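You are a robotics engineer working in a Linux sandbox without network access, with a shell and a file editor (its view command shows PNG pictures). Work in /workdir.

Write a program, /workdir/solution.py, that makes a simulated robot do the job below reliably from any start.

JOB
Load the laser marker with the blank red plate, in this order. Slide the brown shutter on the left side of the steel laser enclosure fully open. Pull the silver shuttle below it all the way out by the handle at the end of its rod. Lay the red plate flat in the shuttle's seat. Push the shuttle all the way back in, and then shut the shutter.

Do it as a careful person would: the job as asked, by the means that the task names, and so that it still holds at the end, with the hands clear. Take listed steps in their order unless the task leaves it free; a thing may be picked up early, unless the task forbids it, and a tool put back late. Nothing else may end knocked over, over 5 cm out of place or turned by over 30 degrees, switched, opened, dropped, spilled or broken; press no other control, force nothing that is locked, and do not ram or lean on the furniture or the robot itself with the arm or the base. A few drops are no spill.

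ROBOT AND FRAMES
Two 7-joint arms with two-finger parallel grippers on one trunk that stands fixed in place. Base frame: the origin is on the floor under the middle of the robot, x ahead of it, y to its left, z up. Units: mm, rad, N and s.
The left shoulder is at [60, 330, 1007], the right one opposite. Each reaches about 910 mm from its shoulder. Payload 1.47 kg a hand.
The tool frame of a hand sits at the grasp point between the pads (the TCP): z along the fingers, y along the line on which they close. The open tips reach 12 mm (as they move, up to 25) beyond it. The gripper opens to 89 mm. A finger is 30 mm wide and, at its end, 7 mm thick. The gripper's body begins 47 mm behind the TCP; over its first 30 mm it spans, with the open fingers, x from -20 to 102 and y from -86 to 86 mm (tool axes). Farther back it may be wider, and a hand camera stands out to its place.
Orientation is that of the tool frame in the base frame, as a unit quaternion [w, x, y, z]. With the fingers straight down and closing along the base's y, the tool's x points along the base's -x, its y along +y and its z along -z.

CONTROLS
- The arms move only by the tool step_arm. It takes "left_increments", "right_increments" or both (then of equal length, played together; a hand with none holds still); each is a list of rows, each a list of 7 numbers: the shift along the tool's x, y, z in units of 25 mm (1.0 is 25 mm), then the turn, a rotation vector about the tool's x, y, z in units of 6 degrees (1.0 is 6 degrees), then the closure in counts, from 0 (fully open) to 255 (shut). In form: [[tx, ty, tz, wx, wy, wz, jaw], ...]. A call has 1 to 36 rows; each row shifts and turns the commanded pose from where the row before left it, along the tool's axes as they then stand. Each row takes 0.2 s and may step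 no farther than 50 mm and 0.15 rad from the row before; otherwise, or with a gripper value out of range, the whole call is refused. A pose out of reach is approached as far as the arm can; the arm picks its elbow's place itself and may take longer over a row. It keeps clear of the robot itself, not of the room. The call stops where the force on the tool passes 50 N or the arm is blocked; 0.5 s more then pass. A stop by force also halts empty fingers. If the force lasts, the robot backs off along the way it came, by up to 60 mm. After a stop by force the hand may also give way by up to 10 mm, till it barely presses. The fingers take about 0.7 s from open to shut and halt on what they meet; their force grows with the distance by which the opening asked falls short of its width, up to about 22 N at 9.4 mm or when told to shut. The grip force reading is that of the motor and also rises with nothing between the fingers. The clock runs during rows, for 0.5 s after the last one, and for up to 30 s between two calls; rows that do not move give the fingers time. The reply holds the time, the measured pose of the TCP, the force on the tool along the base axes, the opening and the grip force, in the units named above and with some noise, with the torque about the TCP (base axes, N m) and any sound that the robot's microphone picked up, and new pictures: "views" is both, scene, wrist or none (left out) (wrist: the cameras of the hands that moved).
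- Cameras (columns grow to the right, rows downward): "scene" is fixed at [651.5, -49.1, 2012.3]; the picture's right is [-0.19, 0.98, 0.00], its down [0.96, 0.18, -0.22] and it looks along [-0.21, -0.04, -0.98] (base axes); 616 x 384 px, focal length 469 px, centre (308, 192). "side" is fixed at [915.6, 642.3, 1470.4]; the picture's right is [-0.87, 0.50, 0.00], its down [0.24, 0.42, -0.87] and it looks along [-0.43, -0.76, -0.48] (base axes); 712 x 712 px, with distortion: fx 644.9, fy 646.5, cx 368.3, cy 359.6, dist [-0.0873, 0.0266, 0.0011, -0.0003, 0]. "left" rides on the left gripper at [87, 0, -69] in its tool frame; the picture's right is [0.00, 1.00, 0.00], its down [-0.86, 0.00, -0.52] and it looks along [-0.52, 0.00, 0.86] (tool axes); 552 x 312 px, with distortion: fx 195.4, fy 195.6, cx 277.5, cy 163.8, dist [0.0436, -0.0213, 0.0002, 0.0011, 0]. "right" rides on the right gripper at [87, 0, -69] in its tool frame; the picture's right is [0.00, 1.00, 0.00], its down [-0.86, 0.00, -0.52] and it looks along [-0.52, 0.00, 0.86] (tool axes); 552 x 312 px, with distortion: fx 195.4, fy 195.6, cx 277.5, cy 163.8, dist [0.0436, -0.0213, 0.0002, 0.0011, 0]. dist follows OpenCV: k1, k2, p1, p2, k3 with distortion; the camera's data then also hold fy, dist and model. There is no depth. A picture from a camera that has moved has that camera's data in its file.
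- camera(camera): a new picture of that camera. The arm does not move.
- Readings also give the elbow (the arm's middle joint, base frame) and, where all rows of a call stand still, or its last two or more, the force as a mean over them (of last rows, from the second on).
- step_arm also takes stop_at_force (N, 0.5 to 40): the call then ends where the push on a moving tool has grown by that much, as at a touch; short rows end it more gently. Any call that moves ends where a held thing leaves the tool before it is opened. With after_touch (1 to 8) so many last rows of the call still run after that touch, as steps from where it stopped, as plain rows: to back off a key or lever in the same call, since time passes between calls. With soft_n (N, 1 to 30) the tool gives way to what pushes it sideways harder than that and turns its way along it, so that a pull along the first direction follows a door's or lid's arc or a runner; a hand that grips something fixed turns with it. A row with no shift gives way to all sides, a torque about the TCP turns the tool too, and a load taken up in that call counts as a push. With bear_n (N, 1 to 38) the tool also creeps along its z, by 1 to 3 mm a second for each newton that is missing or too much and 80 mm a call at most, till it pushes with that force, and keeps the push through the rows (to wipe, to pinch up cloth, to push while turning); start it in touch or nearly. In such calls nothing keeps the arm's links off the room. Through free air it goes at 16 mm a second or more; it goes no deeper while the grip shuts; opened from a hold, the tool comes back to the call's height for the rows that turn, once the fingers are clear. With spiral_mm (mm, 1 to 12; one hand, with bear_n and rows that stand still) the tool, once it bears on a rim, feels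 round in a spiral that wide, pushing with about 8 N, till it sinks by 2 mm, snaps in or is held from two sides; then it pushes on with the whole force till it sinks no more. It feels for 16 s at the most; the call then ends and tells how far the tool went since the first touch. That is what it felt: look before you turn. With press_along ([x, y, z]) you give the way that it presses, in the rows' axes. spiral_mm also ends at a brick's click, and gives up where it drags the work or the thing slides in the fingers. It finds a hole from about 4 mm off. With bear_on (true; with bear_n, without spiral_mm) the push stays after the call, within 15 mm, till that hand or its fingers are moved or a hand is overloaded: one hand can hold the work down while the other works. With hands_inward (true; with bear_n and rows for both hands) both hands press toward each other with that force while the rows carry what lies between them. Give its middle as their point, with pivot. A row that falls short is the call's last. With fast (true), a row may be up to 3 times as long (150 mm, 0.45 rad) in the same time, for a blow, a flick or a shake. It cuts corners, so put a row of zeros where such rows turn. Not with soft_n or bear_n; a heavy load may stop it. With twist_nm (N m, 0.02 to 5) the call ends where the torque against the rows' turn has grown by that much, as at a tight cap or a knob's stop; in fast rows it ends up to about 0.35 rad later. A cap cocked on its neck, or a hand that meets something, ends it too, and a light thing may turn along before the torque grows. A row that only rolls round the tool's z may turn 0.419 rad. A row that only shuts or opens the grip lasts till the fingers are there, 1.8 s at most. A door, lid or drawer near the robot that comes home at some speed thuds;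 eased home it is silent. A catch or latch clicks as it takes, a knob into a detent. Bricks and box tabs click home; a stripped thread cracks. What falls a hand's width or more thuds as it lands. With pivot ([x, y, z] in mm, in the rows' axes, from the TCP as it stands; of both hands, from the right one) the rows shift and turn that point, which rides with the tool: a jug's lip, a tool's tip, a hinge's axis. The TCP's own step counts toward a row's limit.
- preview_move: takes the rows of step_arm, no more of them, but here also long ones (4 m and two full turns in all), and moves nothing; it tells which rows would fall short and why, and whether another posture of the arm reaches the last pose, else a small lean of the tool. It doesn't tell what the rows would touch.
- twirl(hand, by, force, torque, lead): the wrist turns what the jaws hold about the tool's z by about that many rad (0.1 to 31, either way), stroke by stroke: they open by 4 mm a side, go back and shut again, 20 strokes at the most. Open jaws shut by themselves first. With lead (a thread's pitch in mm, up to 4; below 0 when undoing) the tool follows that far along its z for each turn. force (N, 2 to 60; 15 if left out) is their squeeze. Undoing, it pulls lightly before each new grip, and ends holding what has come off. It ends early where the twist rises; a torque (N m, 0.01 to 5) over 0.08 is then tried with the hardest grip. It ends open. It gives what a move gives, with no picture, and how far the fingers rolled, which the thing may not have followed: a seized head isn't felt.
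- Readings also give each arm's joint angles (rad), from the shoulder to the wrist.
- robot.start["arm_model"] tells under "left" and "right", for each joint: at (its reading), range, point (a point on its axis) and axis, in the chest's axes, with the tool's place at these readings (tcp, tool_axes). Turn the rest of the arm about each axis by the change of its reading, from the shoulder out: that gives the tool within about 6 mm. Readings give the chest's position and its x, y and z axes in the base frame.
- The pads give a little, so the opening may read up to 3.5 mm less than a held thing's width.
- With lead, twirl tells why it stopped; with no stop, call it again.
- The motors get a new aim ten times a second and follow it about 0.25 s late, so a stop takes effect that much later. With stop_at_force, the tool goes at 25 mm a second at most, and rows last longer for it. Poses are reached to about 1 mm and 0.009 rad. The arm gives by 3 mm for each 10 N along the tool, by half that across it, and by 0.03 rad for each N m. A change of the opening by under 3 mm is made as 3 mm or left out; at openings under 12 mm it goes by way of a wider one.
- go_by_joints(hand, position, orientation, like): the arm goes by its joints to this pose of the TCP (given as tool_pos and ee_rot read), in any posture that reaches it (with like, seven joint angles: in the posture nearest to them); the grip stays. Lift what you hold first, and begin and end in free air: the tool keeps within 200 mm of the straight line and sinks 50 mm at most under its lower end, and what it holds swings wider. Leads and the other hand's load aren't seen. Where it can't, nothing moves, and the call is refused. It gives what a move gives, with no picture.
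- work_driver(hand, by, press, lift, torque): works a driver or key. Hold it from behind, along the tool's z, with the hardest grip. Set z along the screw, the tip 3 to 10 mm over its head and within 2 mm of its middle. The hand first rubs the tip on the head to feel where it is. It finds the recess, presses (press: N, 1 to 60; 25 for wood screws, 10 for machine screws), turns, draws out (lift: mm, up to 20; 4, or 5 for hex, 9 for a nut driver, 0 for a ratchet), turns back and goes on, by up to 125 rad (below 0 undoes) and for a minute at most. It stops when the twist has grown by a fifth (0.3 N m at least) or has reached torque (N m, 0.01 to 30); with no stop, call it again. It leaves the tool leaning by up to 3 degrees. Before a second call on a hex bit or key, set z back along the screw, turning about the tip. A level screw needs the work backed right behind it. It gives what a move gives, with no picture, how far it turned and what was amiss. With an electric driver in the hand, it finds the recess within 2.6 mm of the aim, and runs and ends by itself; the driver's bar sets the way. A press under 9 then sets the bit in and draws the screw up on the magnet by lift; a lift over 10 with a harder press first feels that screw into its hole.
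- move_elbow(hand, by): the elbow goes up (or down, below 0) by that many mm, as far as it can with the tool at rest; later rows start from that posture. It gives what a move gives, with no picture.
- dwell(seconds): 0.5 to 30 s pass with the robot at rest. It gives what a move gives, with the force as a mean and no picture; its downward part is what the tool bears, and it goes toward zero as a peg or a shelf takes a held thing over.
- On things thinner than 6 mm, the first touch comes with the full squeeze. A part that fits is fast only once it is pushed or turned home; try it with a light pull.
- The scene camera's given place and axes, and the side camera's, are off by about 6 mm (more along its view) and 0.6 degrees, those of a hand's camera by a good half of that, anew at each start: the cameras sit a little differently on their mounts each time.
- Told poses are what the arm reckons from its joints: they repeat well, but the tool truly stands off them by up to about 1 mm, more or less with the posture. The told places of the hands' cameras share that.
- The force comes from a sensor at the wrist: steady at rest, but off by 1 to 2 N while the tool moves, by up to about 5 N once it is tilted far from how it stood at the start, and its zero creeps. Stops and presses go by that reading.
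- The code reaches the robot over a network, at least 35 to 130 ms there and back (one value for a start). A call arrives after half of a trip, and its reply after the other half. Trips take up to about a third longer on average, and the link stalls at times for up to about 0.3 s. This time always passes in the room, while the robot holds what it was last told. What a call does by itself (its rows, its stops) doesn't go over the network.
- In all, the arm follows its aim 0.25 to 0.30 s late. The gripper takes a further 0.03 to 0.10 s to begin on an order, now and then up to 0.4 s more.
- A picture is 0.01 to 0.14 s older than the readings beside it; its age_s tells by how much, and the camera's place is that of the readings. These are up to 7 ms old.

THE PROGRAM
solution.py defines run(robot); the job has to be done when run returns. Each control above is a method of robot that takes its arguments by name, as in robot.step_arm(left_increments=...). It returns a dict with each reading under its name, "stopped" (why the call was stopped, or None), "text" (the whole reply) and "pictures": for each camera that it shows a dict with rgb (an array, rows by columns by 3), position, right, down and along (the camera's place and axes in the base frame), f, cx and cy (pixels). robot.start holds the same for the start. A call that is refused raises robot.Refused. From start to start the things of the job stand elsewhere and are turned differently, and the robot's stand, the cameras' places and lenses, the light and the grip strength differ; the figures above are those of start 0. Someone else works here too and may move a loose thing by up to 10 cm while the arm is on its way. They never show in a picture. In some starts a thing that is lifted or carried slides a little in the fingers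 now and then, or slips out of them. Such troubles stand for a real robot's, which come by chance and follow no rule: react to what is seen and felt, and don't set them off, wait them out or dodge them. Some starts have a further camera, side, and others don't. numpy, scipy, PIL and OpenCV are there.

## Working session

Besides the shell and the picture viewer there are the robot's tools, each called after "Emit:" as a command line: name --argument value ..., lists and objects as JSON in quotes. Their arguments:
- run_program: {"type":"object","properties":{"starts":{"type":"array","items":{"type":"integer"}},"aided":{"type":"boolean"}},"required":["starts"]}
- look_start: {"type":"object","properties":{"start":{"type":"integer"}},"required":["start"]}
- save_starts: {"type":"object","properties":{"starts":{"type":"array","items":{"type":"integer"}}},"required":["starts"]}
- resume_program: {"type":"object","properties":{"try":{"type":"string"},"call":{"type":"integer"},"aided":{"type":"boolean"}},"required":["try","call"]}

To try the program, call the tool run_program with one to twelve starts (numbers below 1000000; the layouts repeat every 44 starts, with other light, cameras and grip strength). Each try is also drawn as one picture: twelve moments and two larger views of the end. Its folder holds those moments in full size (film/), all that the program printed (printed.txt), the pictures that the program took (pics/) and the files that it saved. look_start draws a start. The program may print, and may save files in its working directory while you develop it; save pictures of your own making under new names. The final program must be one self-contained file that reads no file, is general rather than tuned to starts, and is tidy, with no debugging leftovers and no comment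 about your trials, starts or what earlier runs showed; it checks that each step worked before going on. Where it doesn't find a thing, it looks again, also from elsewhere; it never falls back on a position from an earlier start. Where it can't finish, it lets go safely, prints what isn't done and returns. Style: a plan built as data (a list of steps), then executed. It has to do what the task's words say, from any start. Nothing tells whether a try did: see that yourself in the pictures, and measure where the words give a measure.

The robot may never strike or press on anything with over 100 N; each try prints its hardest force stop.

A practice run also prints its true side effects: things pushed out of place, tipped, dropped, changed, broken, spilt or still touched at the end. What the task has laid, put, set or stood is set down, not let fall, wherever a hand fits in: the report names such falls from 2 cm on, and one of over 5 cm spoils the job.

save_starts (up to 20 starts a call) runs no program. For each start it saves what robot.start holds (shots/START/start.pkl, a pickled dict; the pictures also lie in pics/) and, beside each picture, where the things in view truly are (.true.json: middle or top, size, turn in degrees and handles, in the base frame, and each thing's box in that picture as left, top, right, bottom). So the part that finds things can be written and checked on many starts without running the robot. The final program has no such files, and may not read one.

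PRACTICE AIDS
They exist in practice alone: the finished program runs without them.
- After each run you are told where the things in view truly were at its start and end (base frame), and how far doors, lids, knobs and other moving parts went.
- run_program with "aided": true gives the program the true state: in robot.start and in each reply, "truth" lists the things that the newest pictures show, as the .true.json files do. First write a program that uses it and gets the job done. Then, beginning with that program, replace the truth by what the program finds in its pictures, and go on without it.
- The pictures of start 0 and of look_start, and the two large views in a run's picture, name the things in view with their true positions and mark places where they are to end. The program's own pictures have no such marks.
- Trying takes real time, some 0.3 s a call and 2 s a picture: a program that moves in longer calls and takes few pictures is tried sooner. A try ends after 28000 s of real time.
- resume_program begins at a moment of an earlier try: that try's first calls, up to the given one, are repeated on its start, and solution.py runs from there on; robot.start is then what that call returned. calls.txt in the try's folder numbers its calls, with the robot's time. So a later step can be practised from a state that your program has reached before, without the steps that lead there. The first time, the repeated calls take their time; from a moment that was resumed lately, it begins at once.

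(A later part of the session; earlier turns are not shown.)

```bash
cd /workdir && cat src/e_station.py src/g_plan.py src/z_dev.py; cat t4.py x2.py mkres.py
```

```text
# ---------------------------------------------------------------- getting clear

def park(arm):
    """Take a hand high up and out to its own side."""
    side = 1 if arm.name == "left" else -1
    ways = [heading(side * np.radians(angle)) for angle in (50, 30, 70, 10, 90)]
    spots = [arm.linkage.shoulder + 270 * way + 290 * UP for way in ways]
    poses = [inverse(arm.cell.station) @ tool_pose(spot, -UP, heading(bearing(way) + np.pi / 2))
             for spot, way in zip(spots, ways)]
    if min(np.linalg.norm((arm.tool() - T)[:3, 3]) for T in poses) > 20:
        arm.travel(poses[np.argmax(np.minimum(arm.assess(poses, OPEN)[1], 70))])


def make_way_for(arm):
    park(arm.cell.other(arm))


def park_hands(cell):
    for arm in cell.arms:
        park(arm)


def hands_are_clear(cell):
    return all(arm.clearance()[0] > TRAVEL_MARGIN for arm in cell.arms)


def back_off(cell):
    """Draw the hands back from whatever they are close to, letting go of all but the plate."""
    for arm in cell.arms if cell.station is not None else []:
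        if arm.clearance()[0] < 12:
            if arm.held is None and arm.opening == 0:
                arm.grip(min(arm.read("width") + 14, OPEN))
            back = -arm.aimed()[:3, 2]
            arm.withdraw([40 * back] + [30 * back + 30 * way for way in COMPASS])


# ---------------------------------------------------------------- finding the station

SURVEY = [((-140, 150, 1130), 90), ((-130, 50, 1060), 150), ((-80, 40, 1040), 30), ((-70, 40, 1030), 90)]


def leaned(arm, poses, pivots=None):
    """The poses, tipped about the station's y axis as little as the arm's reach asks for."""
    pivots = [T[:3, 3] for T in poses] if pivots is None else pivots
    outward = AHEAD * np.sign(arm.shoulder()[0])
    for angle in np.radians([0, 2, 4, 6, 8, 11, 14, 18, 23, 30]):
        tipped = [pose(p, outward * angle) @ shifted(T, -p) for T, p in zip(poses, pivots)]
        q, reached = arm.linkage.postures(arm.cell.station @ np.array(tipped))
        if reached.all() and q[:, 3].min() > STRAIGHTEST_ELBOW + 0.06:
            return tipped
    raise Failure(f"the {arm.name} arm does not reach far enough")


def glance_round(cell):
    """Pictures from all cameras, and from the hands' again after they have rolled a little."""
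    views = [cell.look(name) for name in cell.fixed_cameras()]
    for arm in cell.arms:
        views.append(cell.look(arm.name))
        roll = -np.sign(arm.read("joint angles")[6]) * arm.linkage.sense
        arm.run_through([arm.aim @ pose(rotvec=UP * roll * ROW_TURN * k) for k in range(1, 8)])
        views.append(cell.look(arm.name))
    return views


def spot_station(cell):
    """Find the station to a few centimetres, and choose the arm that works it."""
    for _ in range(3):
        station, score = rough_station(cell.views)
        if score > 0.62:
            cell.station = station
            cell.worker = min(cell.arms, key=lambda arm: np.linalg.norm(arm.shoulder()[:2]))
            return
        cell.views += glance_round(cell)
    raise Failure("the laser marker is not in sight")


def survey_station(cell):
    """Measure the station's place, and how the working hand's camera sits, from several close views."""
    arm = cell.worker
    outline = Outline(GREEN_BORDERS, TABLE, 4.0)
    spread = [20, 20, 0.03] + [3] * 3 + [0.006] * 3
    sights = []

    def place(x, view):
        return inverse(view.pose @ pose(x[3:6], x[6:])) @ cell.station @ pose([x[0], x[1], 0], UP * x[2])

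    for position, azimuth in SURVEY:
        arm.travel(leaned(arm, [tool_pose(position, -UP, heading(np.radians(azimuth)))])[0])
        view = cell.look(arm.name)
        cell.views.append(view)
        if not sights:
            closer = rough_station([view])[0]
            change = inverse(cell.station) @ closer
            if np.linalg.norm(change[:3, 3]) < 60 and np.linalg.norm(rotvec_of(change)) < 0.1:
                cell.station = closer
        spans = (8, 4, 4) if sights else (20, 10, 5, 4)
        sights.append((view, view.green_over_red()))
        x, confirmed = fit_outline(outline, sights, place, spread, spans, 3.0)
        if confirmed[0].mean() < 0.4:
            raise Failure("the borders of the covering do not show where they should")
        cell.station = cell.station @ pose([x[0], x[1], 0], UP * x[2])
        arm.mount = pose(x[3:6], x[6:])
    cell.measured = confirmed.mean() > 0.35


def find_station(cell):
    spot_station(cell)
    make_way_for(cell.worker)
    survey_station(cell)


def station_is_measured(cell):
    return cell.measured


# ---------------------------------------------------------------- shutter and shuttle

SHUTTER_HAND = tool_pose(SHUTTER_GRIP, heading(np.radians(-40)), AHEAD)
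SHUTTLE_HAND = tool_pose(SHUTTLE_GRIP, (0, -0.12, -1), AHEAD)
SEAT_VIEW = tool_pose((0, 12, 1000), -UP, AHEAD)
HANDLE_OPENING = 46.0
HANDLE_WIDTH = (17.0, 31.0)


def holds_handle(arm):
    return HANDLE_WIDTH[0] < arm.read("width") < HANDLE_WIDTH[1]


def take_handle(arm, grip, stand_off):
    make_way_for(arm)
    arm.grip(HANDLE_OPENING)
    arm.travel(stand_off)
    arm.move(grip, stop_at_force=8)
    arm.grip(0)
    if not holds_handle(arm):
        raise Failure("the handle is not between the fingers")


def slide_to_stop(arm, grip, way, end):
    """Move a held handle along its way and ease it onto its stop at `end`. Gives how far along it is."""
    sense = 1 if end else -1
    for force in (12, 20):
        goals = arm.line(shifted(grip, way * (end + 8 * sense)), 0.9)
        arm.follow(goals[:-18][::-10][::-1] + goals[-18:], stop_at_force=force)
        along = (arm.tool() - grip)[:3, 3] @ way
        if sense * (along - end) > -3:
            break
    if not holds_handle(arm):
        raise Failure("the handle left the fingers")
    return along


def slide_shutter(cell, height):
    arm = cell.worker
    sense = 1 if height else -1
    grip = shifted(SHUTTER_HAND, UP * cell.shutter)
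    back = -50 * SHUTTER_HAND[:3, 2] + 10 * UP
    take_handle(arm, grip, shifted(grip, back))
    along = slide_to_stop(arm, SHUTTER_HAND, UP, height)
    arrived = sense * (along - height) > -3
    if height and not arrived:
        arm.feel(shifted(SHUTTER_HAND, -8 * UP), 8, pace=10)
    cell.shutter = height if arrived else max((arm.tool() - SHUTTER_HAND)[2, 3], 0.0)
    arm.grip(HANDLE_OPENING)
    arm.move(shifted(arm.aimed(), back))
    if not arrived:
        raise Failure(f"the shutter stuck {abs(along - height):.0f} mm before its stop")


def shutter_is_at(cell, height):
    """See whether the shutter's brown pane covers the steel wall above the doorway."""
    view, camera = cell.worker.look()

    def blue(x0, x1):
        points = list(itertools.product(np.linspace(x0, x1, 9), [-96], np.linspace(1055, 1100, 9)))
        return np.nanmedian(view.sample(view.rgb[..., 2], apply(inverse(camera), points)))

    is_open = blue(0, 45) < 0.72 * blue(140, 172)
    if is_open != (cell.shutter > SHUTTER_TRAVEL / 2):
        cell.shutter = SHUTTER_TRAVEL * is_open
    return cell.shutter == height


def slide_shuttle(cell, out):
    arm = cell.worker
    sense = 1 if out else -1
    home = leaned(arm, [SHUTTLE_HAND, shifted(SHUTTLE_HAND, AHEAD * (SHUTTLE_TRAVEL + 9))])[0]

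    def stand_off():
        return shifted(home, AHEAD * (cell.shuttle + (45 if cell.shuttle < SHUTTLE_TRAVEL / 2 else -45)) + 26 * UP)

    take_handle(arm, shifted(home, AHEAD * cell.shuttle), stand_off())
    along = slide_to_stop(arm, home, AHEAD, out)
    arrived = sense * (along - out) > -4
    cell.shuttle = out if arrived else along
    arm.grip(HANDLE_OPENING)
    arm.move(stand_off())
    if not arrived:
        raise Failure(f"the shuttle stuck {abs(along - out):.0f} mm before its stop")


def view_seat(cell):
    """A picture of the drawn-out seat from close above it."""
    arm = cell.worker
    arm.grip(PINCH_OPENING)
    goal, before = leaned(arm, [SEAT_VIEW, shifted(SEAT_VIEW, [0, 15, 12])])
    if np.linalg.norm((arm.tool() - goal)[:3, 3]) > 30:
        arm.travel(before)
    arm.move(goal, stop_at_force=8)
    return arm.look()


def shuttle_is_out(cell):
    """Find the seat where it stands when the shuttle is out, and note its exact place."""
    view, camera = view_seat(cell)
    outline = Outline.rectangle(SEAT_SIZE)
    outline.points -= UP
    seat = pose(SEAT, UP * np.pi / 2)
    in_camera = inverse(camera) @ seat
    x, confirmed = fit_outline(outline, [(view, -view.rgb.mean(axis=2))],
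                               lambda x, _: in_camera @ pose(x[:3], UP * x[3]), [3, 3, 0.5, 0.005], (4, 3, 3), 3.0)
    cell.seat = seat @ pose(x[:3], UP * x[3])
    return confirmed.mean() > 0.35


def shuttle_is_in(cell):
    """See whether the red plate shows inside the enclosure, where the seat of the pushed-in shuttle is."""
    view, camera = cell.worker.look()
    inside = shifted(cell.seat, -AHEAD * SHUTTLE_TRAVEL)
    points = apply(inverse(camera) @ inside, Outline.rectangle(PLATE / 2).points)
    return cell.shuttle == 0 and np.nanmean(view.sample(view.is_red(), points)) > 0.4


# ---------------------------------------------------------------- the plan

Step = namedtuple("Step", "name action check tries")

PLAN = [
    Step("find the laser marker", find_station, station_is_measured, 3),
    Step("have the red plate within reach", bring_plate_near, plate_is_in_reach, 12),
    Step("slide the shutter fully open", partial(slide_shutter, height=SHUTTER_TRAVEL),
         partial(shutter_is_at, height=SHUTTER_TRAVEL), 3),
    Step("pull the shuttle all the way out", partial(slide_shuttle, out=SHUTTLE_TRAVEL), shuttle_is_out, 3),
    Step("lay the red plate flat in the seat", load_plate, lies_in_seat, 18),
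    Step("push the shuttle all the way in", partial(slide_shuttle, out=0.0), shuttle_is_in, 3),
    Step("shut the shutter", partial(slide_shutter, height=0.0), partial(shutter_is_at, height=0.0), 3),
    Step("take the hands clear", park_hands, hands_are_clear, 3),
]


def attempt(cell, action):
    """What an action gives, or None if it fails."""
    try:
        return action(cell)
    except (Failure, cell.robot.Refused) as trouble:
        print(f"  {trouble}")
        return None


def carry_out(cell, step):
    """Try a step until its check holds. Tells whether it does."""
    def act_and_check(cell):
        step.action(cell)
        return step.check(cell)

    for _ in range(step.tries):
        if attempt(cell, act_and_check):
            return True
        attempt(cell, back_off)
    return False


def run(robot):
    cell = Cell(robot)
    for number, step in enumerate(PLAN):
        print(step.name)
        if not carry_out(cell, step):
            for action in (put_plate_aside, let_go, back_off, park_hands):
                attempt(cell, action)
            print("Not done:", "; ".join(left.name for left in PLAN[number:]))
            return
    print("The laser marker is loaded.")


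# ======== development logging
import pickle as _pk, sys as _sys, time as _time
np.set_printoptions(precision=2, suppress=True, linewidth=220)
_call = Cell.call
_shots = []
_log = open('log.txt', 'w')
def _chain():
    f = _sys._getframe(2); n = []
    while f is not None:
        if f.f_code.co_filename.endswith('solution.py') and f.f_code.co_name not in ('follow', 'run_through', 'run', 'look', '_run', '<lambda>', '<listcomp>', 'attempt', 'carry_out', 'act_and_check', 'g'): n.append(f.f_code.co_name)
        f = f.f_back
    return '<'.join(n[:3])
def _say(*a):
    print(*a, file=_log); _log.flush()
def _logged(self, control, **k):
    r = _call(self, control, **k)
    S = inverse(self.station) if self.station is not None else np.eye(4)
    if control == 'camera':
        p = dict(r['pictures'][k['camera']]); arm = next((a for a in self.arms if a.name == k['camera']), None)
        p.update(cam=k['camera'], tag=_chain(), station=self.station, truth=r.get('truth'), mount=arm and arm.mount, tool=arm and arm.told(), held=arm and arm.held, t=r.get('t'), shutter=self.shutter, shuttle=self.shuttle, seat=self.seat, width=arm and float(arm.read('width')), plate=self.plate)
        _shots.append(p)
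        tr = [(t['name'][-7:], t['now']) if 'now' in t else (apply(S, t['centre']).round(1).tolist(), t['yaw'], t.get('tilt')) for t in r.get('truth') or [] if 'now' in t or t['name'] == 'blank plate']
        _say('  pic', len(_shots) - 1, k['camera'], _chain(), tr or '')
    elif control == 'go_by_joints':
        a = next(a for a in self.arms if a.name == k['hand'])
        _say('%.1f' % r['t'], a.name[0], 'untwist', 0, (S @ a.told())[:3, 3].round(1), 'q', a.read('joint angles'), r['stopped'] or '')
    else:
        for a in self.arms:
            rows = k.get(a.name + '_increments')
            if rows:
                T = S @ a.told()
                extra = [t for t in r['text'].split('\n') if not t.startswith(('left_', 'right_', 't:', 'chest', 'stopped', 'stops so')) and 'joints allow' not in t]
                _say('%.1f' % r['t'], a.name[0], _chain(), len(rows), T[:3, 3].round(1), 'q', a.read('joint angles'), 'F', S[:3, :3] @ a.read('force'), 'w', a.read('width'), 'room %.0f/%.0f' % ((a.clearance()[0], a.room(a.read('joint angles'), np.array([[0, 0, -215., 42]]))[0]) if self.station is not None else (0, 0)), (r['stopped'] or '')[:75], extra or '')
    return r
Cell.call = _logged
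def _spy(name, show):
    f = globals()[name]
    def g(*a, **k):
        t = _time.process_time(); r = f(*a, **k); _say('    ', name, show(r, *a), 'cpu %.1f' % (_time.process_time() - t)); return r
    globals()[name] = g
def _p(T): return None if T is None else (T[:3, 3].round(1), np.degrees([np.arcsin(T[2, 0]), np.arcsin(T[2, 1]), bearing(T[:, 0])]).round(1))
_spy('fit_plate', lambda r, *a: _p(r))
_spy('handover_spot', lambda r, *a: _p(r))
_spy('poses_from_corners', lambda r, *a: [_p(T) for T in r])
_spy('fit_outline', lambda r, *a: (r[0] * np.where(np.array(a[3]) < 0.5, 57.3, 1), r[1].mean(axis=1)))
_pick = pick_plate
def pick_plate(cell, arm, grip):
    _say('    pick', arm.name, grip, _p(cell.plate), 'blue', _p(cell.blue_plate)); return _pick(cell, arm, grip)
_rake = rake_plate
def rake_plate(cell, arm, stroke, shift):
    _say('    rake', arm.name, stroke[:2], np.degrees(stroke[2:]), shift, _p(cell.plate)); return _rake(cell, arm, stroke, shift)
_run = run
_print = print
def print(*a, **k):
    _print(*a, **k)
    if 'file' not in k: _say('##', *a)
def run(robot):
    try: _run(robot)
    finally: _pk.dump(_shots, open('shots.pkl', 'wb'))
import os,dv,time,sys,traceback
from sol import *
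np.set_printoptions(precision=2,suppress=True,linewidth=200)
class R: pass
def cell_for(i):
    r=R(); r.start=dv.start(i); c=Cell(r); st=dv.station(i); c.station=pose([*st[:2],0],UP*st[2]); c.worker=c.arms[1]
    c.seat=pose(SEAT+[1.5,-0.7,0],UP*np.pi/2); c.worst=1e3; c.swings=0
    def put(a,T,q): c.readings.update({a.name+'_joint angles':q,a.name+'_tool_pos':T[:3,3],a.name+'_ee_rot':np.roll(Rotation.from_matrix(T[:3,:3]).as_quat(),1),a.name+'_width':a.opening or (50 if a.held is not None else 22)})
    def call(control,**k):
        for a in c.arms:
            if k.get('hand')==a.name: put(a,a.told(),np.array(k['like'])); c.swings+=1; os.environ.get('V') and print('  swing',np.array(k['like']))
            rows=k.get(a.name+'_increments')
            if rows:
                T=a.aim.copy(); q=a.read('joint angles')[None]
                for row in rows:
                    assert np.linalg.norm(row[:3])<=2 and np.linalg.norm(row[3:6])*6<8.59,row
                    T=T@pose(np.array(row[:3])*25,np.radians(row[3:6])*6); q,ok=a.linkage.solve(T[None],q,10)
                    if not ok[0]: print('   IKFAIL',i,q,(inverse(c.station)@T)[:3,3])
                    rm=a.room(q,np.zeros((0,4)))[0]
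                    if rm<c.worst:
                        c.worst=rm; ce,ra=a.linkage.spheres(q,np.zeros((0,4))); p=apply(inverse(c.station),ce[0]); k_=np.argmin(c.distance(p)-ra); c.where=(k_,p[k_].round(),(inverse(c.station)@T)[:3,3].round(),q[0])
                if os.environ.get('V'): print(a.name[0],(inverse(c.station)@T)[:3,3].round(),q[0],len(rows))
                put(a,T,q[0]); c.n+=1
        return {'stopped':None}
    c.call=call; c.n=0
    P=[inverse(c.station)@pose(np.add(t['centre'],[0,0,2]),UP*np.radians(t['yaw'])) for t in dv.things(i) if t['name']=='blank plate']
    c.plate=P[0]; c.blue_plate=P[1] if len(P)>1 else None
    return c
def mock_pick(c,x,g):
    x.grip(66); make_way_for(x); G=pinch_pose(c.plate,g); x.travel(hover(x,G)); x.move(shifted(G,UP*8)); x.held=inverse(G)@seen_from_end(c.plate,g[0]); x.grip(0)
    x.withdraw([(hover(x, G) - x.aimed())[:3, 3]] + [14 * UP + 80 * way for way in COMPASS])
def one(i):
    import sol
    sol.see_held_plate=lambda a:True
    c=cell_for(i); a=c.worker; t=time.time(); out=[]
    try:
        make_way_for(a)
        for p,az in SURVEY: a.travel(leaned(a,[tool_pose(p,-UP,heading(np.radians(az)))])[0])
        for _ in range(5):
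            if plate_is_in_reach(c): break
            for x,g in relay_pinches(c)[:6]:
                s=seen_from_end(c.plate,g[0]); sp=handover_spot(c,x,inverse(pinch_pose(c.plate,g))@s,s)
                if sp is not None:
                    out.append((x.name,g,sp[:2,3].tolist(),round(np.degrees(bearing(sp[:,0])))))
                    mock_pick(c,x,g); G=sp@inverse(x.held); x.travel(hover(x,G)); x.grip(66); c.plate=sp; break
            else:
                x,s,sh=best_rake(c,-60); out.append(('rake',x.name,s[:2],round(np.degrees(s[2])),sh[:2].round().tolist()))
                x.grip(0); make_way_for(x); G=rake_pose(c.plate,s); x.travel(hover(x,G)); x.move(shifted(G,UP*2)); x.move(shifted(G,sh+2*UP)); x.move(hover(x,x.aimed())); c.plate=shifted(c.plate,sh*0.7)
        slide_shutter(c,100.); slide_shuttle(c,150.); out.append('lean %.0f'%np.degrees(np.arcsin(a.tool()[0,2])))
        a.look=lambda:None; view_seat(c)
        mock_pick(c,a,LOADING_GRIPS[np.argmin(loading_effort(c,[c.plate])[0])])
        P=seat_poses(c,WAY_IN); out.append(np.degrees(np.arcsin([T[0,2] for T in P])).round().astype(int)); out.append(a.assess(P,50,a.held)[1].round().astype(int))
        lay_plate(c,WAY_IN); view_seat(c)
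        slide_shuttle(c,0.); slide_shutter(c,0.); park_hands(c)
    except (Failure,ValueError) as e: out.append(e); out.append(traceback.format_exc().split('\n')[1:-3:3])
    return ' '.join(map(str,(i,c.n,'swings',c.swings,'link room %.0f'%c.worst,c.where if os.environ.get('V') else '','%.0fs'%(time.time()-t),*out)))
if __name__=='__main__':
    from multiprocessing import Pool
    with Pool(2) as p:
        for line in p.imap(one,list(map(int,sys.argv[1:])) or range(44)): print(line,flush=True)

# ======== experiment: let the plate go on the way in, once
_lay = lay_plate
_dropped = []
def lay_plate(cell, way):
    if _dropped:
        return _lay(cell, way)
    _dropped.append(1)
    arm = cell.worker
    arm.travel(seat_poses(cell, way)[0])
    see_held_plate(arm)
    goals = paced([arm.aim, *cell.station @ seat_poses(cell, way)[:-1]], 10)
    seed = int(np.asarray(cell.robot.start['pictures']['scene']['rgb']).astype(np.int64).sum())
    k = int(np.random.default_rng(seed).integers(4, len(goals)))
    arm.run_through(goals[:k])
    held = arm.held
    print('DROP at row', k, 'of', len(goals), (arm.tool() @ held)[:3, 3].round(0))
    arm.grip(62)
    arm.held = held
    arm.opening = 0
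    arm.follow([arm.aim] * 2)
"""mkres.py RUN CALL body.py -> xres.py : restores the Cell as of that call and runs body's experiment(cell)."""
import sys,pickle,glob,base64,re,numpy as np
run,call,body=sys.argv[1],int(sys.argv[2]),sys.argv[3]
d=glob.glob(f'/workdir/runs/{run}')[0]
k=sum(1 for l in open(d+'/calls.txt') if l.split()[0].isdigit() and int(l.split()[0])<=call and l.split()[-1]=='camera')
sh=pickle.load(open(d+'/shots.pkl','rb'))
past=sh[:k]; last=past[-1]; nxt=sh[min(k,len(sh)-1)]
n=int(re.search(r'start(\d+)',d).group(1))%44
st=pickle.load(open(f'/workdir/shots/{n}/start.pkl','rb'))
mount={s['cam']:s['mount'] for s in past if s['mount'] is not None}
state=dict(station=last['station'],seat=nxt['seat'],shutter=last['shutter'],shuttle=last['shuttle'],mount=mount,held=last['held'],cam=last['cam'],arm_model=st['arm_model'],fixed=[k for k in ('scene','side') if any(s['cam']==k for s in sh)] or ['scene'])
open('/workdir/xres.py','w').write('''

import base64 as _b64
_state = _pk.loads(_b64.b64decode(%r))
def _restore(robot):
    robot.start.setdefault('arm_model', _state['arm_model'])
    robot.start.setdefault('pictures', {})
    cell = Cell(robot)
    cell.fixed_cameras = lambda: _state['fixed']
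    cell.station, cell.seat, cell.shutter, cell.shuttle = (_state[k] for k in ('station', 'seat', 'shutter', 'shuttle'))
    cell.worker = cell.arms[1]; cell.measured = True
    for a in cell.arms:
        a.mount = _state['mount'].get(a.name, np.eye(4))
        w = float(a.read('width')); a.opening = w if w > 3 else 0
        if a.name == _state['cam'] and _state['held'] is not None and abs(w - 50) < 2: a.held, a.opening = _state['held'], 0
    return cell
def _finish(cell, first, last=99):
    for step in PLAN[first:last]:
        print(step.name)
        if not carry_out(cell, step):
            print('NOT DONE'); return
    print('FINISHED')
def _run(robot):
    experiment(_restore(robot))
''' % base64.b64encode(pickle.dumps(state)) + open(body).read())
```

```bash
cd /workdir && cat src/b_view.py; grep -c thud runs/015_*/log.txt; cat lg.sh
```

```text
# ---------------------------------------------------------------- pictures

class View:
    """One picture, with its camera's lens and its told pose in the base frame."""

    def __init__(self, picture):
        self.rgb = cv2.GaussianBlur(np.asarray(picture["rgb"], np.float32), (0, 0), 0.7)
        self.pose = pose(picture["position"])
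        axes = np.stack([picture["right"], picture["down"], picture["along"]], axis=1)
        self.pose[:3, :3] = Rotation.from_matrix(axes).as_matrix()
        self.focal = np.array([picture["f"], picture.get("fy") or picture["f"]])
        self.centre = np.array([picture["cx"], picture["cy"]])
        self.dist = np.zeros(5) if picture.get("dist") is None else np.asarray(picture["dist"], float)
        self.screens = np.zeros((0, 4))

    def pixels(self, points):
        """Where points in the camera's frame show; far outside the picture if they cannot."""
        depth = np.maximum(points[..., 2], 1e-3)
        x, y = points[..., 0] / depth, points[..., 1] / depth
        k1, k2, p1, p2, k3 = self.dist
        r = np.minimum(x * x + y * y, 3.0)
        gain = 1 + k1 * r + k2 * r ** 2 + k3 * r ** 3
        bent = np.stack([x * gain + 2 * p1 * x * y + p2 * (r + 2 * x * x),
                         y * gain + 2 * p2 * x * y + p1 * (r + 2 * y * y)], axis=-1)
        return np.where(r[..., None] < 3.0, self.centre + self.focal * bent, -100.0)

    def sample(self, image, points):
        """The image's values at points in the camera's frame, NaN outside the picture."""
        at = self.pixels(points)
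        return map_coordinates(image, [at[..., 1], at[..., 0]], order=1, cval=np.nan)

    def shows(self, points):
        """Which points in the camera's frame lie in the picture and behind none of the spheres in `screens`."""
        at = self.pixels(points)
        inside = ((at > 4) & (at < np.array(self.rgb.shape[1::-1]) - 5)).all(axis=1)
        centres, radii = self.screens[:, :3], self.screens[:, 3]
        nearest = np.clip(points @ centres.T / (points * points).sum(axis=1)[:, None], 0, 1)
        return inside & (np.linalg.norm(nearest[..., None] * points[:, None] - centres, axis=2) > radii).all(axis=1)

    def from_above(self, image, camera, centre, half, step):
        """The image as laid on a level square around centre; rows run along y, columns along x."""
        ticks = np.arange(-half, half + step / 2, step)
        x, y = np.meshgrid(ticks, ticks)
        points = np.stack([x, y, np.zeros_like(x)], axis=-1) + centre
        return self.sample(image, apply(inverse(camera), points))

    def green_over_red(self):
        return self.rgb[..., 1] - self.rgb[..., 0]

    def is_green(self):
        r, g, b = np.moveaxis(self.rgb, -1, 0)
        return ((g - r > 0.22 * g + 6) & (g > 0.93 * b)).astype(np.float32)

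    def is_red(self):
        r, g, b = np.moveaxis(self.rgb, -1, 0)
        return ((r - g > 0.42 * r + 6) & (r - b > 0.35 * r) & (g - b < 0.2 * (r - g))).astype(np.float32)

    def is_blue(self):
        r, g, b = np.moveaxis(self.rgb, -1, 0)
        return ((b - r > 0.35 * b + 6) & (b - g > 0.22 * b)).astype(np.float32)


def rough_station(views):
    """The station's pose in the base frame from the pattern of its green covering, and a score."""
    step, half = 8.0, 1400.0
    layers = np.array([v.from_above(v.is_green(), v.pose, UP * TABLE, half, step) for v in views])
    seen = np.nan_to_num(1.3 * np.fmax.reduce(layers) - 0.3).astype(np.float32)
    ticks = np.arange(-100, 101) * step
    x, y = np.meshgrid(ticks, ticks)
    pattern = np.zeros(x.shape, np.float32)
    for parts, weight in ((GREEN_PARTS, 1.0), (BARE_PARTS, -2.0)):
        for x0, x1, y0, y1 in parts:
            pattern[(x >= x0) & (x < x1) & (y >= y0) & (y < y1)] = weight
    pattern *= 1 + 2 * ((np.abs(x) < 300) & (np.abs(y) < 100))
    seen = np.pad(seen, 100)

    def match(yaw):
        spin = cv2.getRotationMatrix2D((100, 100), -np.degrees(yaw), 1)
        scores = cv2.matchTemplate(seen, cv2.warpAffine(pattern, spin, x.shape), cv2.TM_CCORR)
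        _, best, _, at = cv2.minMaxLoc(scores)
        return best, yaw, np.array(at) * step - half

    yaw = max(map(match, np.radians(np.arange(0, 360, 4))), key=lambda m: m[0])[1]
    best, yaw, at = max(map(match, yaw + np.radians(np.arange(-4, 4.1, 0.5))), key=lambda m: m[0])
    return pose([*at, 0], UP * yaw), best / (pattern[pattern > 0].sum() - 0.3 * pattern[pattern < 0].sum())


class Outline:
    """Points along straight borders on a level plane, each with its border's direction."""

    def __init__(self, borders, height, spacing):
        points, along = [], []
        for x0, y0, x1, y1 in borders:
            a, b = np.array([x0, y0, height]), np.array([x1, y1, height])
            count = int(np.linalg.norm(b - a) / spacing) + 1
            points.append(np.linspace(a, b, count))
            along.append(np.tile(unit(b - a), (count, 1)))
        self.points, self.along = np.vstack(points), np.vstack(along)

    @classmethod
    def rectangle(cls, size, spacing=2.0, corner=5.0):
        a, b = size[0] / 2, size[1] / 2
        return cls([(corner - a, -b, a - corner, -b), (a, corner - b, a, b - corner),
                    (a - corner, b, corner - a, b), (-a, b - corner, -a, corner - b)], 0.0, spacing)

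    def keep(self, which):
        self.points, self.along = self.points[which], self.along[which]

    def trace(self, view, image, in_camera, span, least):
        """Near each point, find where the image rises most to the border's left.

        Gives the indices of the points with a rise of at least `least` a pixel, and the rays there.
        """
        left = np.cross(UP, self.along)
        offsets = np.linspace(-span, span, 49)
        probes = apply(in_camera, self.points[:, None] + offsets[:, None] * left[:, None])
        at = view.pixels(probes)
        pitch = np.linalg.norm(np.diff(at, axis=1), axis=-1) + 1e-9
        rise = np.diff(view.sample(image, probes), axis=1) / pitch
        inside = np.isfinite(rise).all(axis=1)
        rise = np.nan_to_num(rise)
        peak = rise.argmax(axis=1)[:, None]
        top = np.take_along_axis(rise, peak, axis=1)
        near = np.abs(np.arange(rise.shape[1]) - peak) * pitch < 2.5
        weight = np.maximum(rise - 0.5 * top, 0) * near + 1e-9
        found = (weight * (offsets[1:] + offsets[:-1]) / 2).sum(axis=1) / weight.sum(axis=1)
        good = np.flatnonzero(inside & (top[:, 0] > least) & (np.abs(found) < 0.9 * span))
        return good, unit(apply(in_camera, self.points[good] + found[good, None] * left[good]))

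    def misses(self, view, in_camera, good, rays):
        """By how many pixels the rays miss their borders."""
        normals = unit(np.cross(apply(in_camera, self.points[good]), self.along[good] @ in_camera[:3, :3].T))
        return (normals * rays).sum(axis=1) * view.focal[0]


def fit_outline(outline, sights, place, spread, spans, least):
    """Fit parameters so that an outline lies on the borders seen in several pictures.

    sights are pairs of a view and an image; place(parameters, view) is the outline's pose in that
    camera; spread is how far each parameter is expected to be from zero. Gives the parameters and,
    for each picture, which of the outline's points were confirmed.
    """
    spread = np.asarray(spread, float)
    x = np.zeros(len(spread))
    for span in spans:
        traces = [outline.trace(view, image, place(x, view), span, least) for view, image in sights]

        def misses(x):
            return [outline.misses(view, place(x, view), *trace) for (view, _), trace in zip(sights, traces)]

        def cost(x):
            scale = 0.12 * span
            soft = [np.sign(m) * scale * np.sqrt(np.log1p((m / scale) ** 2)) for m in misses(x)]
            return np.concatenate(soft + [x / spread])

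        x = least_squares(cost, x, x_scale=spread, max_nfev=25).x
    confirmed = np.zeros((len(sights), len(outline.points)), bool)
    for row, (good, _), miss in zip(confirmed, traces, misses(x)):
        row[good] = np.abs(miss) < 1.0
    return x, confirmed


def coloured_patch(view, mask, camera, half, step, within=None):
    """The points of a mask's largest patch as laid on the plane z = 0, or None if it is too small."""
    laid = np.nan_to_num(view.from_above(mask, camera, np.zeros(3), half, step)) > 0.5
    if within is not None:
        ticks = np.arange(laid.shape[0]) * step - half
        laid &= ((ticks > within[0]) & (ticks < within[1])) & ((ticks > within[2]) & (ticks < within[3]))[:, None]
    reach = np.ones((int(24 / step) | 1,) * 2, np.uint8)
    count, labels = cv2.connectedComponents(cv2.dilate(laid.astype(np.uint8), reach))
    areas = np.bincount(labels[laid], minlength=count) * step ** 2
    if areas.max() < 0.2 * PLATE[0] * PLATE[1]:
        return None
    return (np.argwhere(laid & (labels == areas.argmax()))[:, ::-1] * step - half).astype(np.float32)


def box_round(patch):
    """The pose of the smallest rectangle round a patch, and by how much it is smaller than a plate."""
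    centre, size, angle = cv2.minAreaRect(patch)
    yaw = np.radians(angle + 90 * (size[0] < size[1]))
    return pose([*centre, 0], UP * yaw), PLATE[:2] - np.sort(size)[::-1]


def poses_from_corners(patch, camera):
    """The poses, at any height and tilt, in which a plate would cast this patch on the plane z = 0."""
    hull = cv2.convexHull(patch)
    shapes = (cv2.approxPolyDP(hull, share * cv2.arcLength(hull, True), True) for share in (0.02, 0.04, 0.06))
    corners = next((shape[:, 0] for shape in shapes if len(shape) == 4), None)
    if corners is None:
        return []
    rays = apply(inverse(camera), np.c_[corners, np.zeros(4)])
    found = []
    for first in (0, 1):
        seen = np.roll(rays[:, :2] / rays[:, 2:], first, axis=0)
        _, turns, shifts, misses = cv2.solvePnPGeneric(CORNERS, seen, np.eye(3), None, flags=cv2.SOLVEPNP_IPPE)
        found += [(float(miss[0]), camera @ pose(shift[:, 0], turn[:, 0]))
                  for turn, shift, miss in zip(turns, shifts, misses)]
    return [T for miss, T in sorted(found, key=lambda option: option[0]) if miss < 0.03 and T[2, 2] > 0.1]


def fit_plate(view, camera, guess, spread, sides=2):
    """The red plate's pose near a guess, from its edges; None unless enough of them bear it out.

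    A plate's frame lies in the middle of its top face, with x along its length.
    """
    outline = Outline.rectangle(PLATE)
    in_camera = inverse(camera) @ guess
    eye = inverse(in_camera)[:3, 3]
    flank_shows = ((eye - outline.points) * np.cross(UP, outline.along)).sum(axis=1) < 0
    outline.points[flank_shows, 2] -= PLATE[2]
    outline.keep(view.shows(apply(in_camera, outline.points)))
    if len(outline.points) < 30:
        return None
    x, confirmed = fit_outline(outline, [(view, -view.green_over_red())],
                               lambda x, _: in_camera @ pose(x[:3], x[3:]), spread, (9, 5, 3, 3), 3.0)
    found = np.array([confirmed[0, outline.along @ way > 0.9].sum() >= 6 for way in COMPASS[::2]])
    if confirmed.mean() < 0.6 or found.sum() < sides or not (found[0::2].any() and found[1::2].any()):
        return None
    plate = guess @ pose(x[:3], x[3:])
    round_it = apply(inverse(camera) @ plate, Outline.rectangle(PLATE + 14).points)
    return plate if np.nansum(view.sample(view.is_red(), round_it)) < 3 else None


runs/015_start1/log.txt:0
runs/015_start10/log.txt:0
runs/015_start12/log.txt:1
runs/015_start13/log.txt:0
runs/015_start15/log.txt:0
runs/015_start19/log.txt:0
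runs/015_start2/log.txt:0
runs/015_start20/log.txt:0
runs/015_start21/log.txt:0
runs/015_start7/log.txt:0
#!/bin/bash
# lg.sh RUN [from] [to]
grep -v "fit_outline" runs/$1*/log.txt | sed "s/('shutter', \([-0-9.]*\))/sh\1/; s/('shuttle', \([-0-9.]*\))/su\1/; s/array//g; s/stopped in row \([0-9]*\) ([a-z]* hand)/STOP\1/; s/the force on the tool changed by as much as//; s/  */ /g; s/cpu 0.[01]//" | cut -c1-${W:-220} | sed -n "${2:-1},${3:-999}p"
```

```bash
cd /workdir && sed -i 's/if sp is not None:/if sp is not None and np.isfinite(loading_effort(c,[sp]).min()):/' t4.py && grep thud runs/015_start12/log.txt | cut -c1-300; time OMP_NUM_THREADS=1 timeout 560 python3 t4.py 2>&1 | cut -c1-260
```

```text
244.7 r slide_to_stop<slide_shutter 29 [ -14.2  -60.5 1027.1] q [ 0.58  0.16 -0.32  2.25 -2.02  1.15  0.95] F [-0.49 -1.3  -4.5 ] w 22.1 room 7/80 stopped in row 29 (right hand): the force on the tool changed by as much as ['heard: thud']
0 68 swings 10 link room 7  3s ('left', (-1, 0, 0), [-100.0, 210.0], -90) lean 2 [0 0 0 0 0 0] [32 30  8  9  9  4]
1 53 swings 2 link room 16  1s lean 0 [0 0 0 0 0 0] [31 30  8  9 10  4]
2 55 swings 5 link room 10  1s lean 0 [0 0 0 0 0 0] [32 30  8  9 10  4]
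3 70 swings 15 link room 13  2s ('left', (1, 0, 0), [-100.0, 210.0], -30) lean 8 [0 0 0 0 0 0] [32 30  8  9  9  3]
4 65 swings 5 link room 11  2s ('left', (1, 30, -32), [-100.0, 210.0], -60) lean 0 [0 0 0 0 0 0] [31 30  8  9 10  4]
5 63 swings 10 link room 13  2s ('right', (-1, 20, -18), [-100.0, 210.0], -30) lean 8 [0 0 0 0 0 0] [32 30  8  9  9  3]
6 88 swings 16 link room 13  3s ('rake', 'left', (1, 30), 54, [-60.0, 2.0]) ('rake', 'left', (1, 0), 47, [-60.0, 2.0]) ('rake', 'left', (1, 0), 30, [-60.0, 2.0]) ('left', (1, 50, 0), [-100.0, 210.0], -30) lean 8 [0 0 0 0 0 0] [32 30  8  9  9  3]
7 56 swings 3 link room 17  1s lean 0 [0 0 0 0 0 0] [31 30  8  9 10  4]
8 68 swings 14 link room 13  2s ('left', (-1, 0, 0), [-100.0, 210.0], -30) lean 0 [0 0 0 0 0 0] [32 30  8  9 10  4]
9 69 swings 11 link room 14  2s ('left', (-1, -20, 18), [-100.0, 210.0], 90) lean -0 [0 0 0 0 0 0] [32 30  8  9 10  4]
10 54 swings 5 link room 11  1s lean 0 [0 0 0 0 0 0] [31 30  8  9 10  4]
11 70 swings 12 link room 11  2s ('left', (1, 50, 0), [-60.0, 210.0], -30) lean 0 [0 0 0 0 0 0] [32 30  8  9 10  4]
12 55 swings 7 link room 21  1s lean 0 [0 0 0 0 0 0] [32 30  8  9 10  4]
13 53 swings 7 link room 11  1s lean -0 [0 0 0 0 0 0] [32 30  8  9 10  4]
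14 62 swings 5 link room 21  2s ('right', (-1, 10, -18), [-100.0, 210.0], -30) lean 0 [0 0 0 0 0 0] [31 30  8  9 10  4]
15 55 swings 8 link room 23  1s lean 0 [0 0 0 0 0 0] [32 30  8  9 10  4]
16 87 swings 15 link room 9  3s ('rake', 'left', (1, 0), 54, [-60.0, 7.0]) ('rake', 'left', (1, 0), 40, [-60.0, 7.0]) ('rake', 'left', (1, 0), 30, [-60.0, 7.0]) ('left', (1, 30, 0), [-100.0, 210.0], -60) lean 2 [0 0 0 0 0 0] [32 30  8  9  9  4]
17 68 swings 13 link room 10  2s ('left', (1, 0, 0), [-100.0, 210.0], 90) lean 0 [0 0 0 0 0 0] [32 30  8  9 10  4]
18 64 swings 10 link room 21  2s ('right', (1, 50, -32), [-100.0, 210.0], -30) lean 0 [0 0 0 0 0 0] [32 30  8  9  9  3]
19 56 swings 8 link room 17  1s lean 0 [0 0 0 0 0 0] [32 30  8  9 10  4]
20 55 swings 4 link room 12  1s lean -0 [0 0 0 0 0 0] [32 30  8  9 10  4]
21 55 swings 7 link room 14  1s lean 4 [0 0 0 0 0 0] [32 30  8  9  9  3]
22 69 swings 11 link room 10  2s ('left', (1, 0, 0), [-100.0, 210.0], -90) lean 0 [0 0 0 0 0 0] [32 30  8  9 10  4]
23 69 swings 13 link room 11  2s ('left', (1, -10, 18), [-100.0, 210.0], 90) lean 8 [0 0 0 0 0 0] [32 30  8  9  9  3]
24 56 swings 5 link room 11  1s lean 0 [0 0 0 0 0 0] [31 30  8  9 10  4]
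25 62 swings 6 link room 20  2s ('right', (1, 0, 0), [-100.0, 210.0], 120) lean 0 [0 0 0 0 0 0] [31 30  8  9 10  4]
26 65 swings 6 link room 11  2s ('left', (1, 0, 0), [-100.0, 210.0], -60) lean 0 [0 0 0 0 0 0] [31 30  8  9 10  4]
27 53 swings 5 link room 30  2s lean -0 [0 0 0 0 0 0] [31 30  8  9  9  3]
28 63 swings 11 link room 14  2s ('right', (-1, 40, -18), [-100.0, 210.0], -30) lean 14 [0 0 2 4 6 6] [32 30  9  8  7  1]
29 53 swings 3 link room 13  1s lean 0 [0 0 0 0 0 0] [32 30  8  9 10  4]
30 69 swings 15 link room 13  2s ('left', (1, 40, 0), [-100.0, 210.0], -30) lean 8 [0 0 0 0 0 0] [32 30  8  9  9  3]
31 55 swings 3 link room 11  1s lean 0 [0 0 0 0 0 0] [31 30  8  9 10  4]
32 67 swings 13 link room 10  2s ('left', (-1, 30, -18), [-100.0, 210.0], -30) lean 2 [0 0 0 0 0 0] [32 30  8  9  9  4]
33 65 swings 7 link room 11  2s ('left', (-1, 20, -18), [-100.0, 210.0], -60) lean 0 [0 0 0 0 0 0] [31 30  8  9 10  4]
34 56 swings 8 link room 11  1s lean 8 [0 0 0 0 0 0] [32 30  8  9  9  3]
35 55 swings 5 link room 14  2s lean 0 [0 0 0 0 0 0] [32 30  8  9 10  4]
36 63 swings 9 link room 17  2s ('right', (1, 0, 0), [-100.0, 210.0], -30) lean 0 [0 0 0 0 0 0] [32 30  8  9 10  4]
37 62 swings 5 link room 12  2s ('right', (1, 0, -32), [-100.0, 210.0], -30) lean 0 [0 0 0 0 0 0] [31 30  8  9 10  4]
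38 66 swings 12 link room 11  2s ('left', (-1, 0, -18), [-100.0, 210.0], -60) lean 0 [0 0 0 0 0 0] [32 30  8  9 10  4]
39 55 swings 5 link room 16  1s lean 0 [0 0 0 0 0 0] [31 30  8  9 10  4]
40 62 swings 4 link room 11  2s ('right', (-1, -20, 0), [-100.0, 210.0], -90) lean 0 [0 0 0 0 0 0] [31 30  8  9 10  4]
41 56 swings 6 link room 23  2s lean 0 [0 0 0 0 0 0] [31 30  8  9 10  4]
42 65 swings 9 link room 10  2s ('right', (-1, 0, 0), [-100.0, 210.0], -30) lean 2 [0 0 0 0 0 0] [32 30  8  9  9  4]
43 58 swings 6 link room 17  2s lean 0 [0 0 0 0 0 0] [32 30  8  9 10  4]
real	0m41.478s
user	1m21.261s
sys	0m0.309s
```

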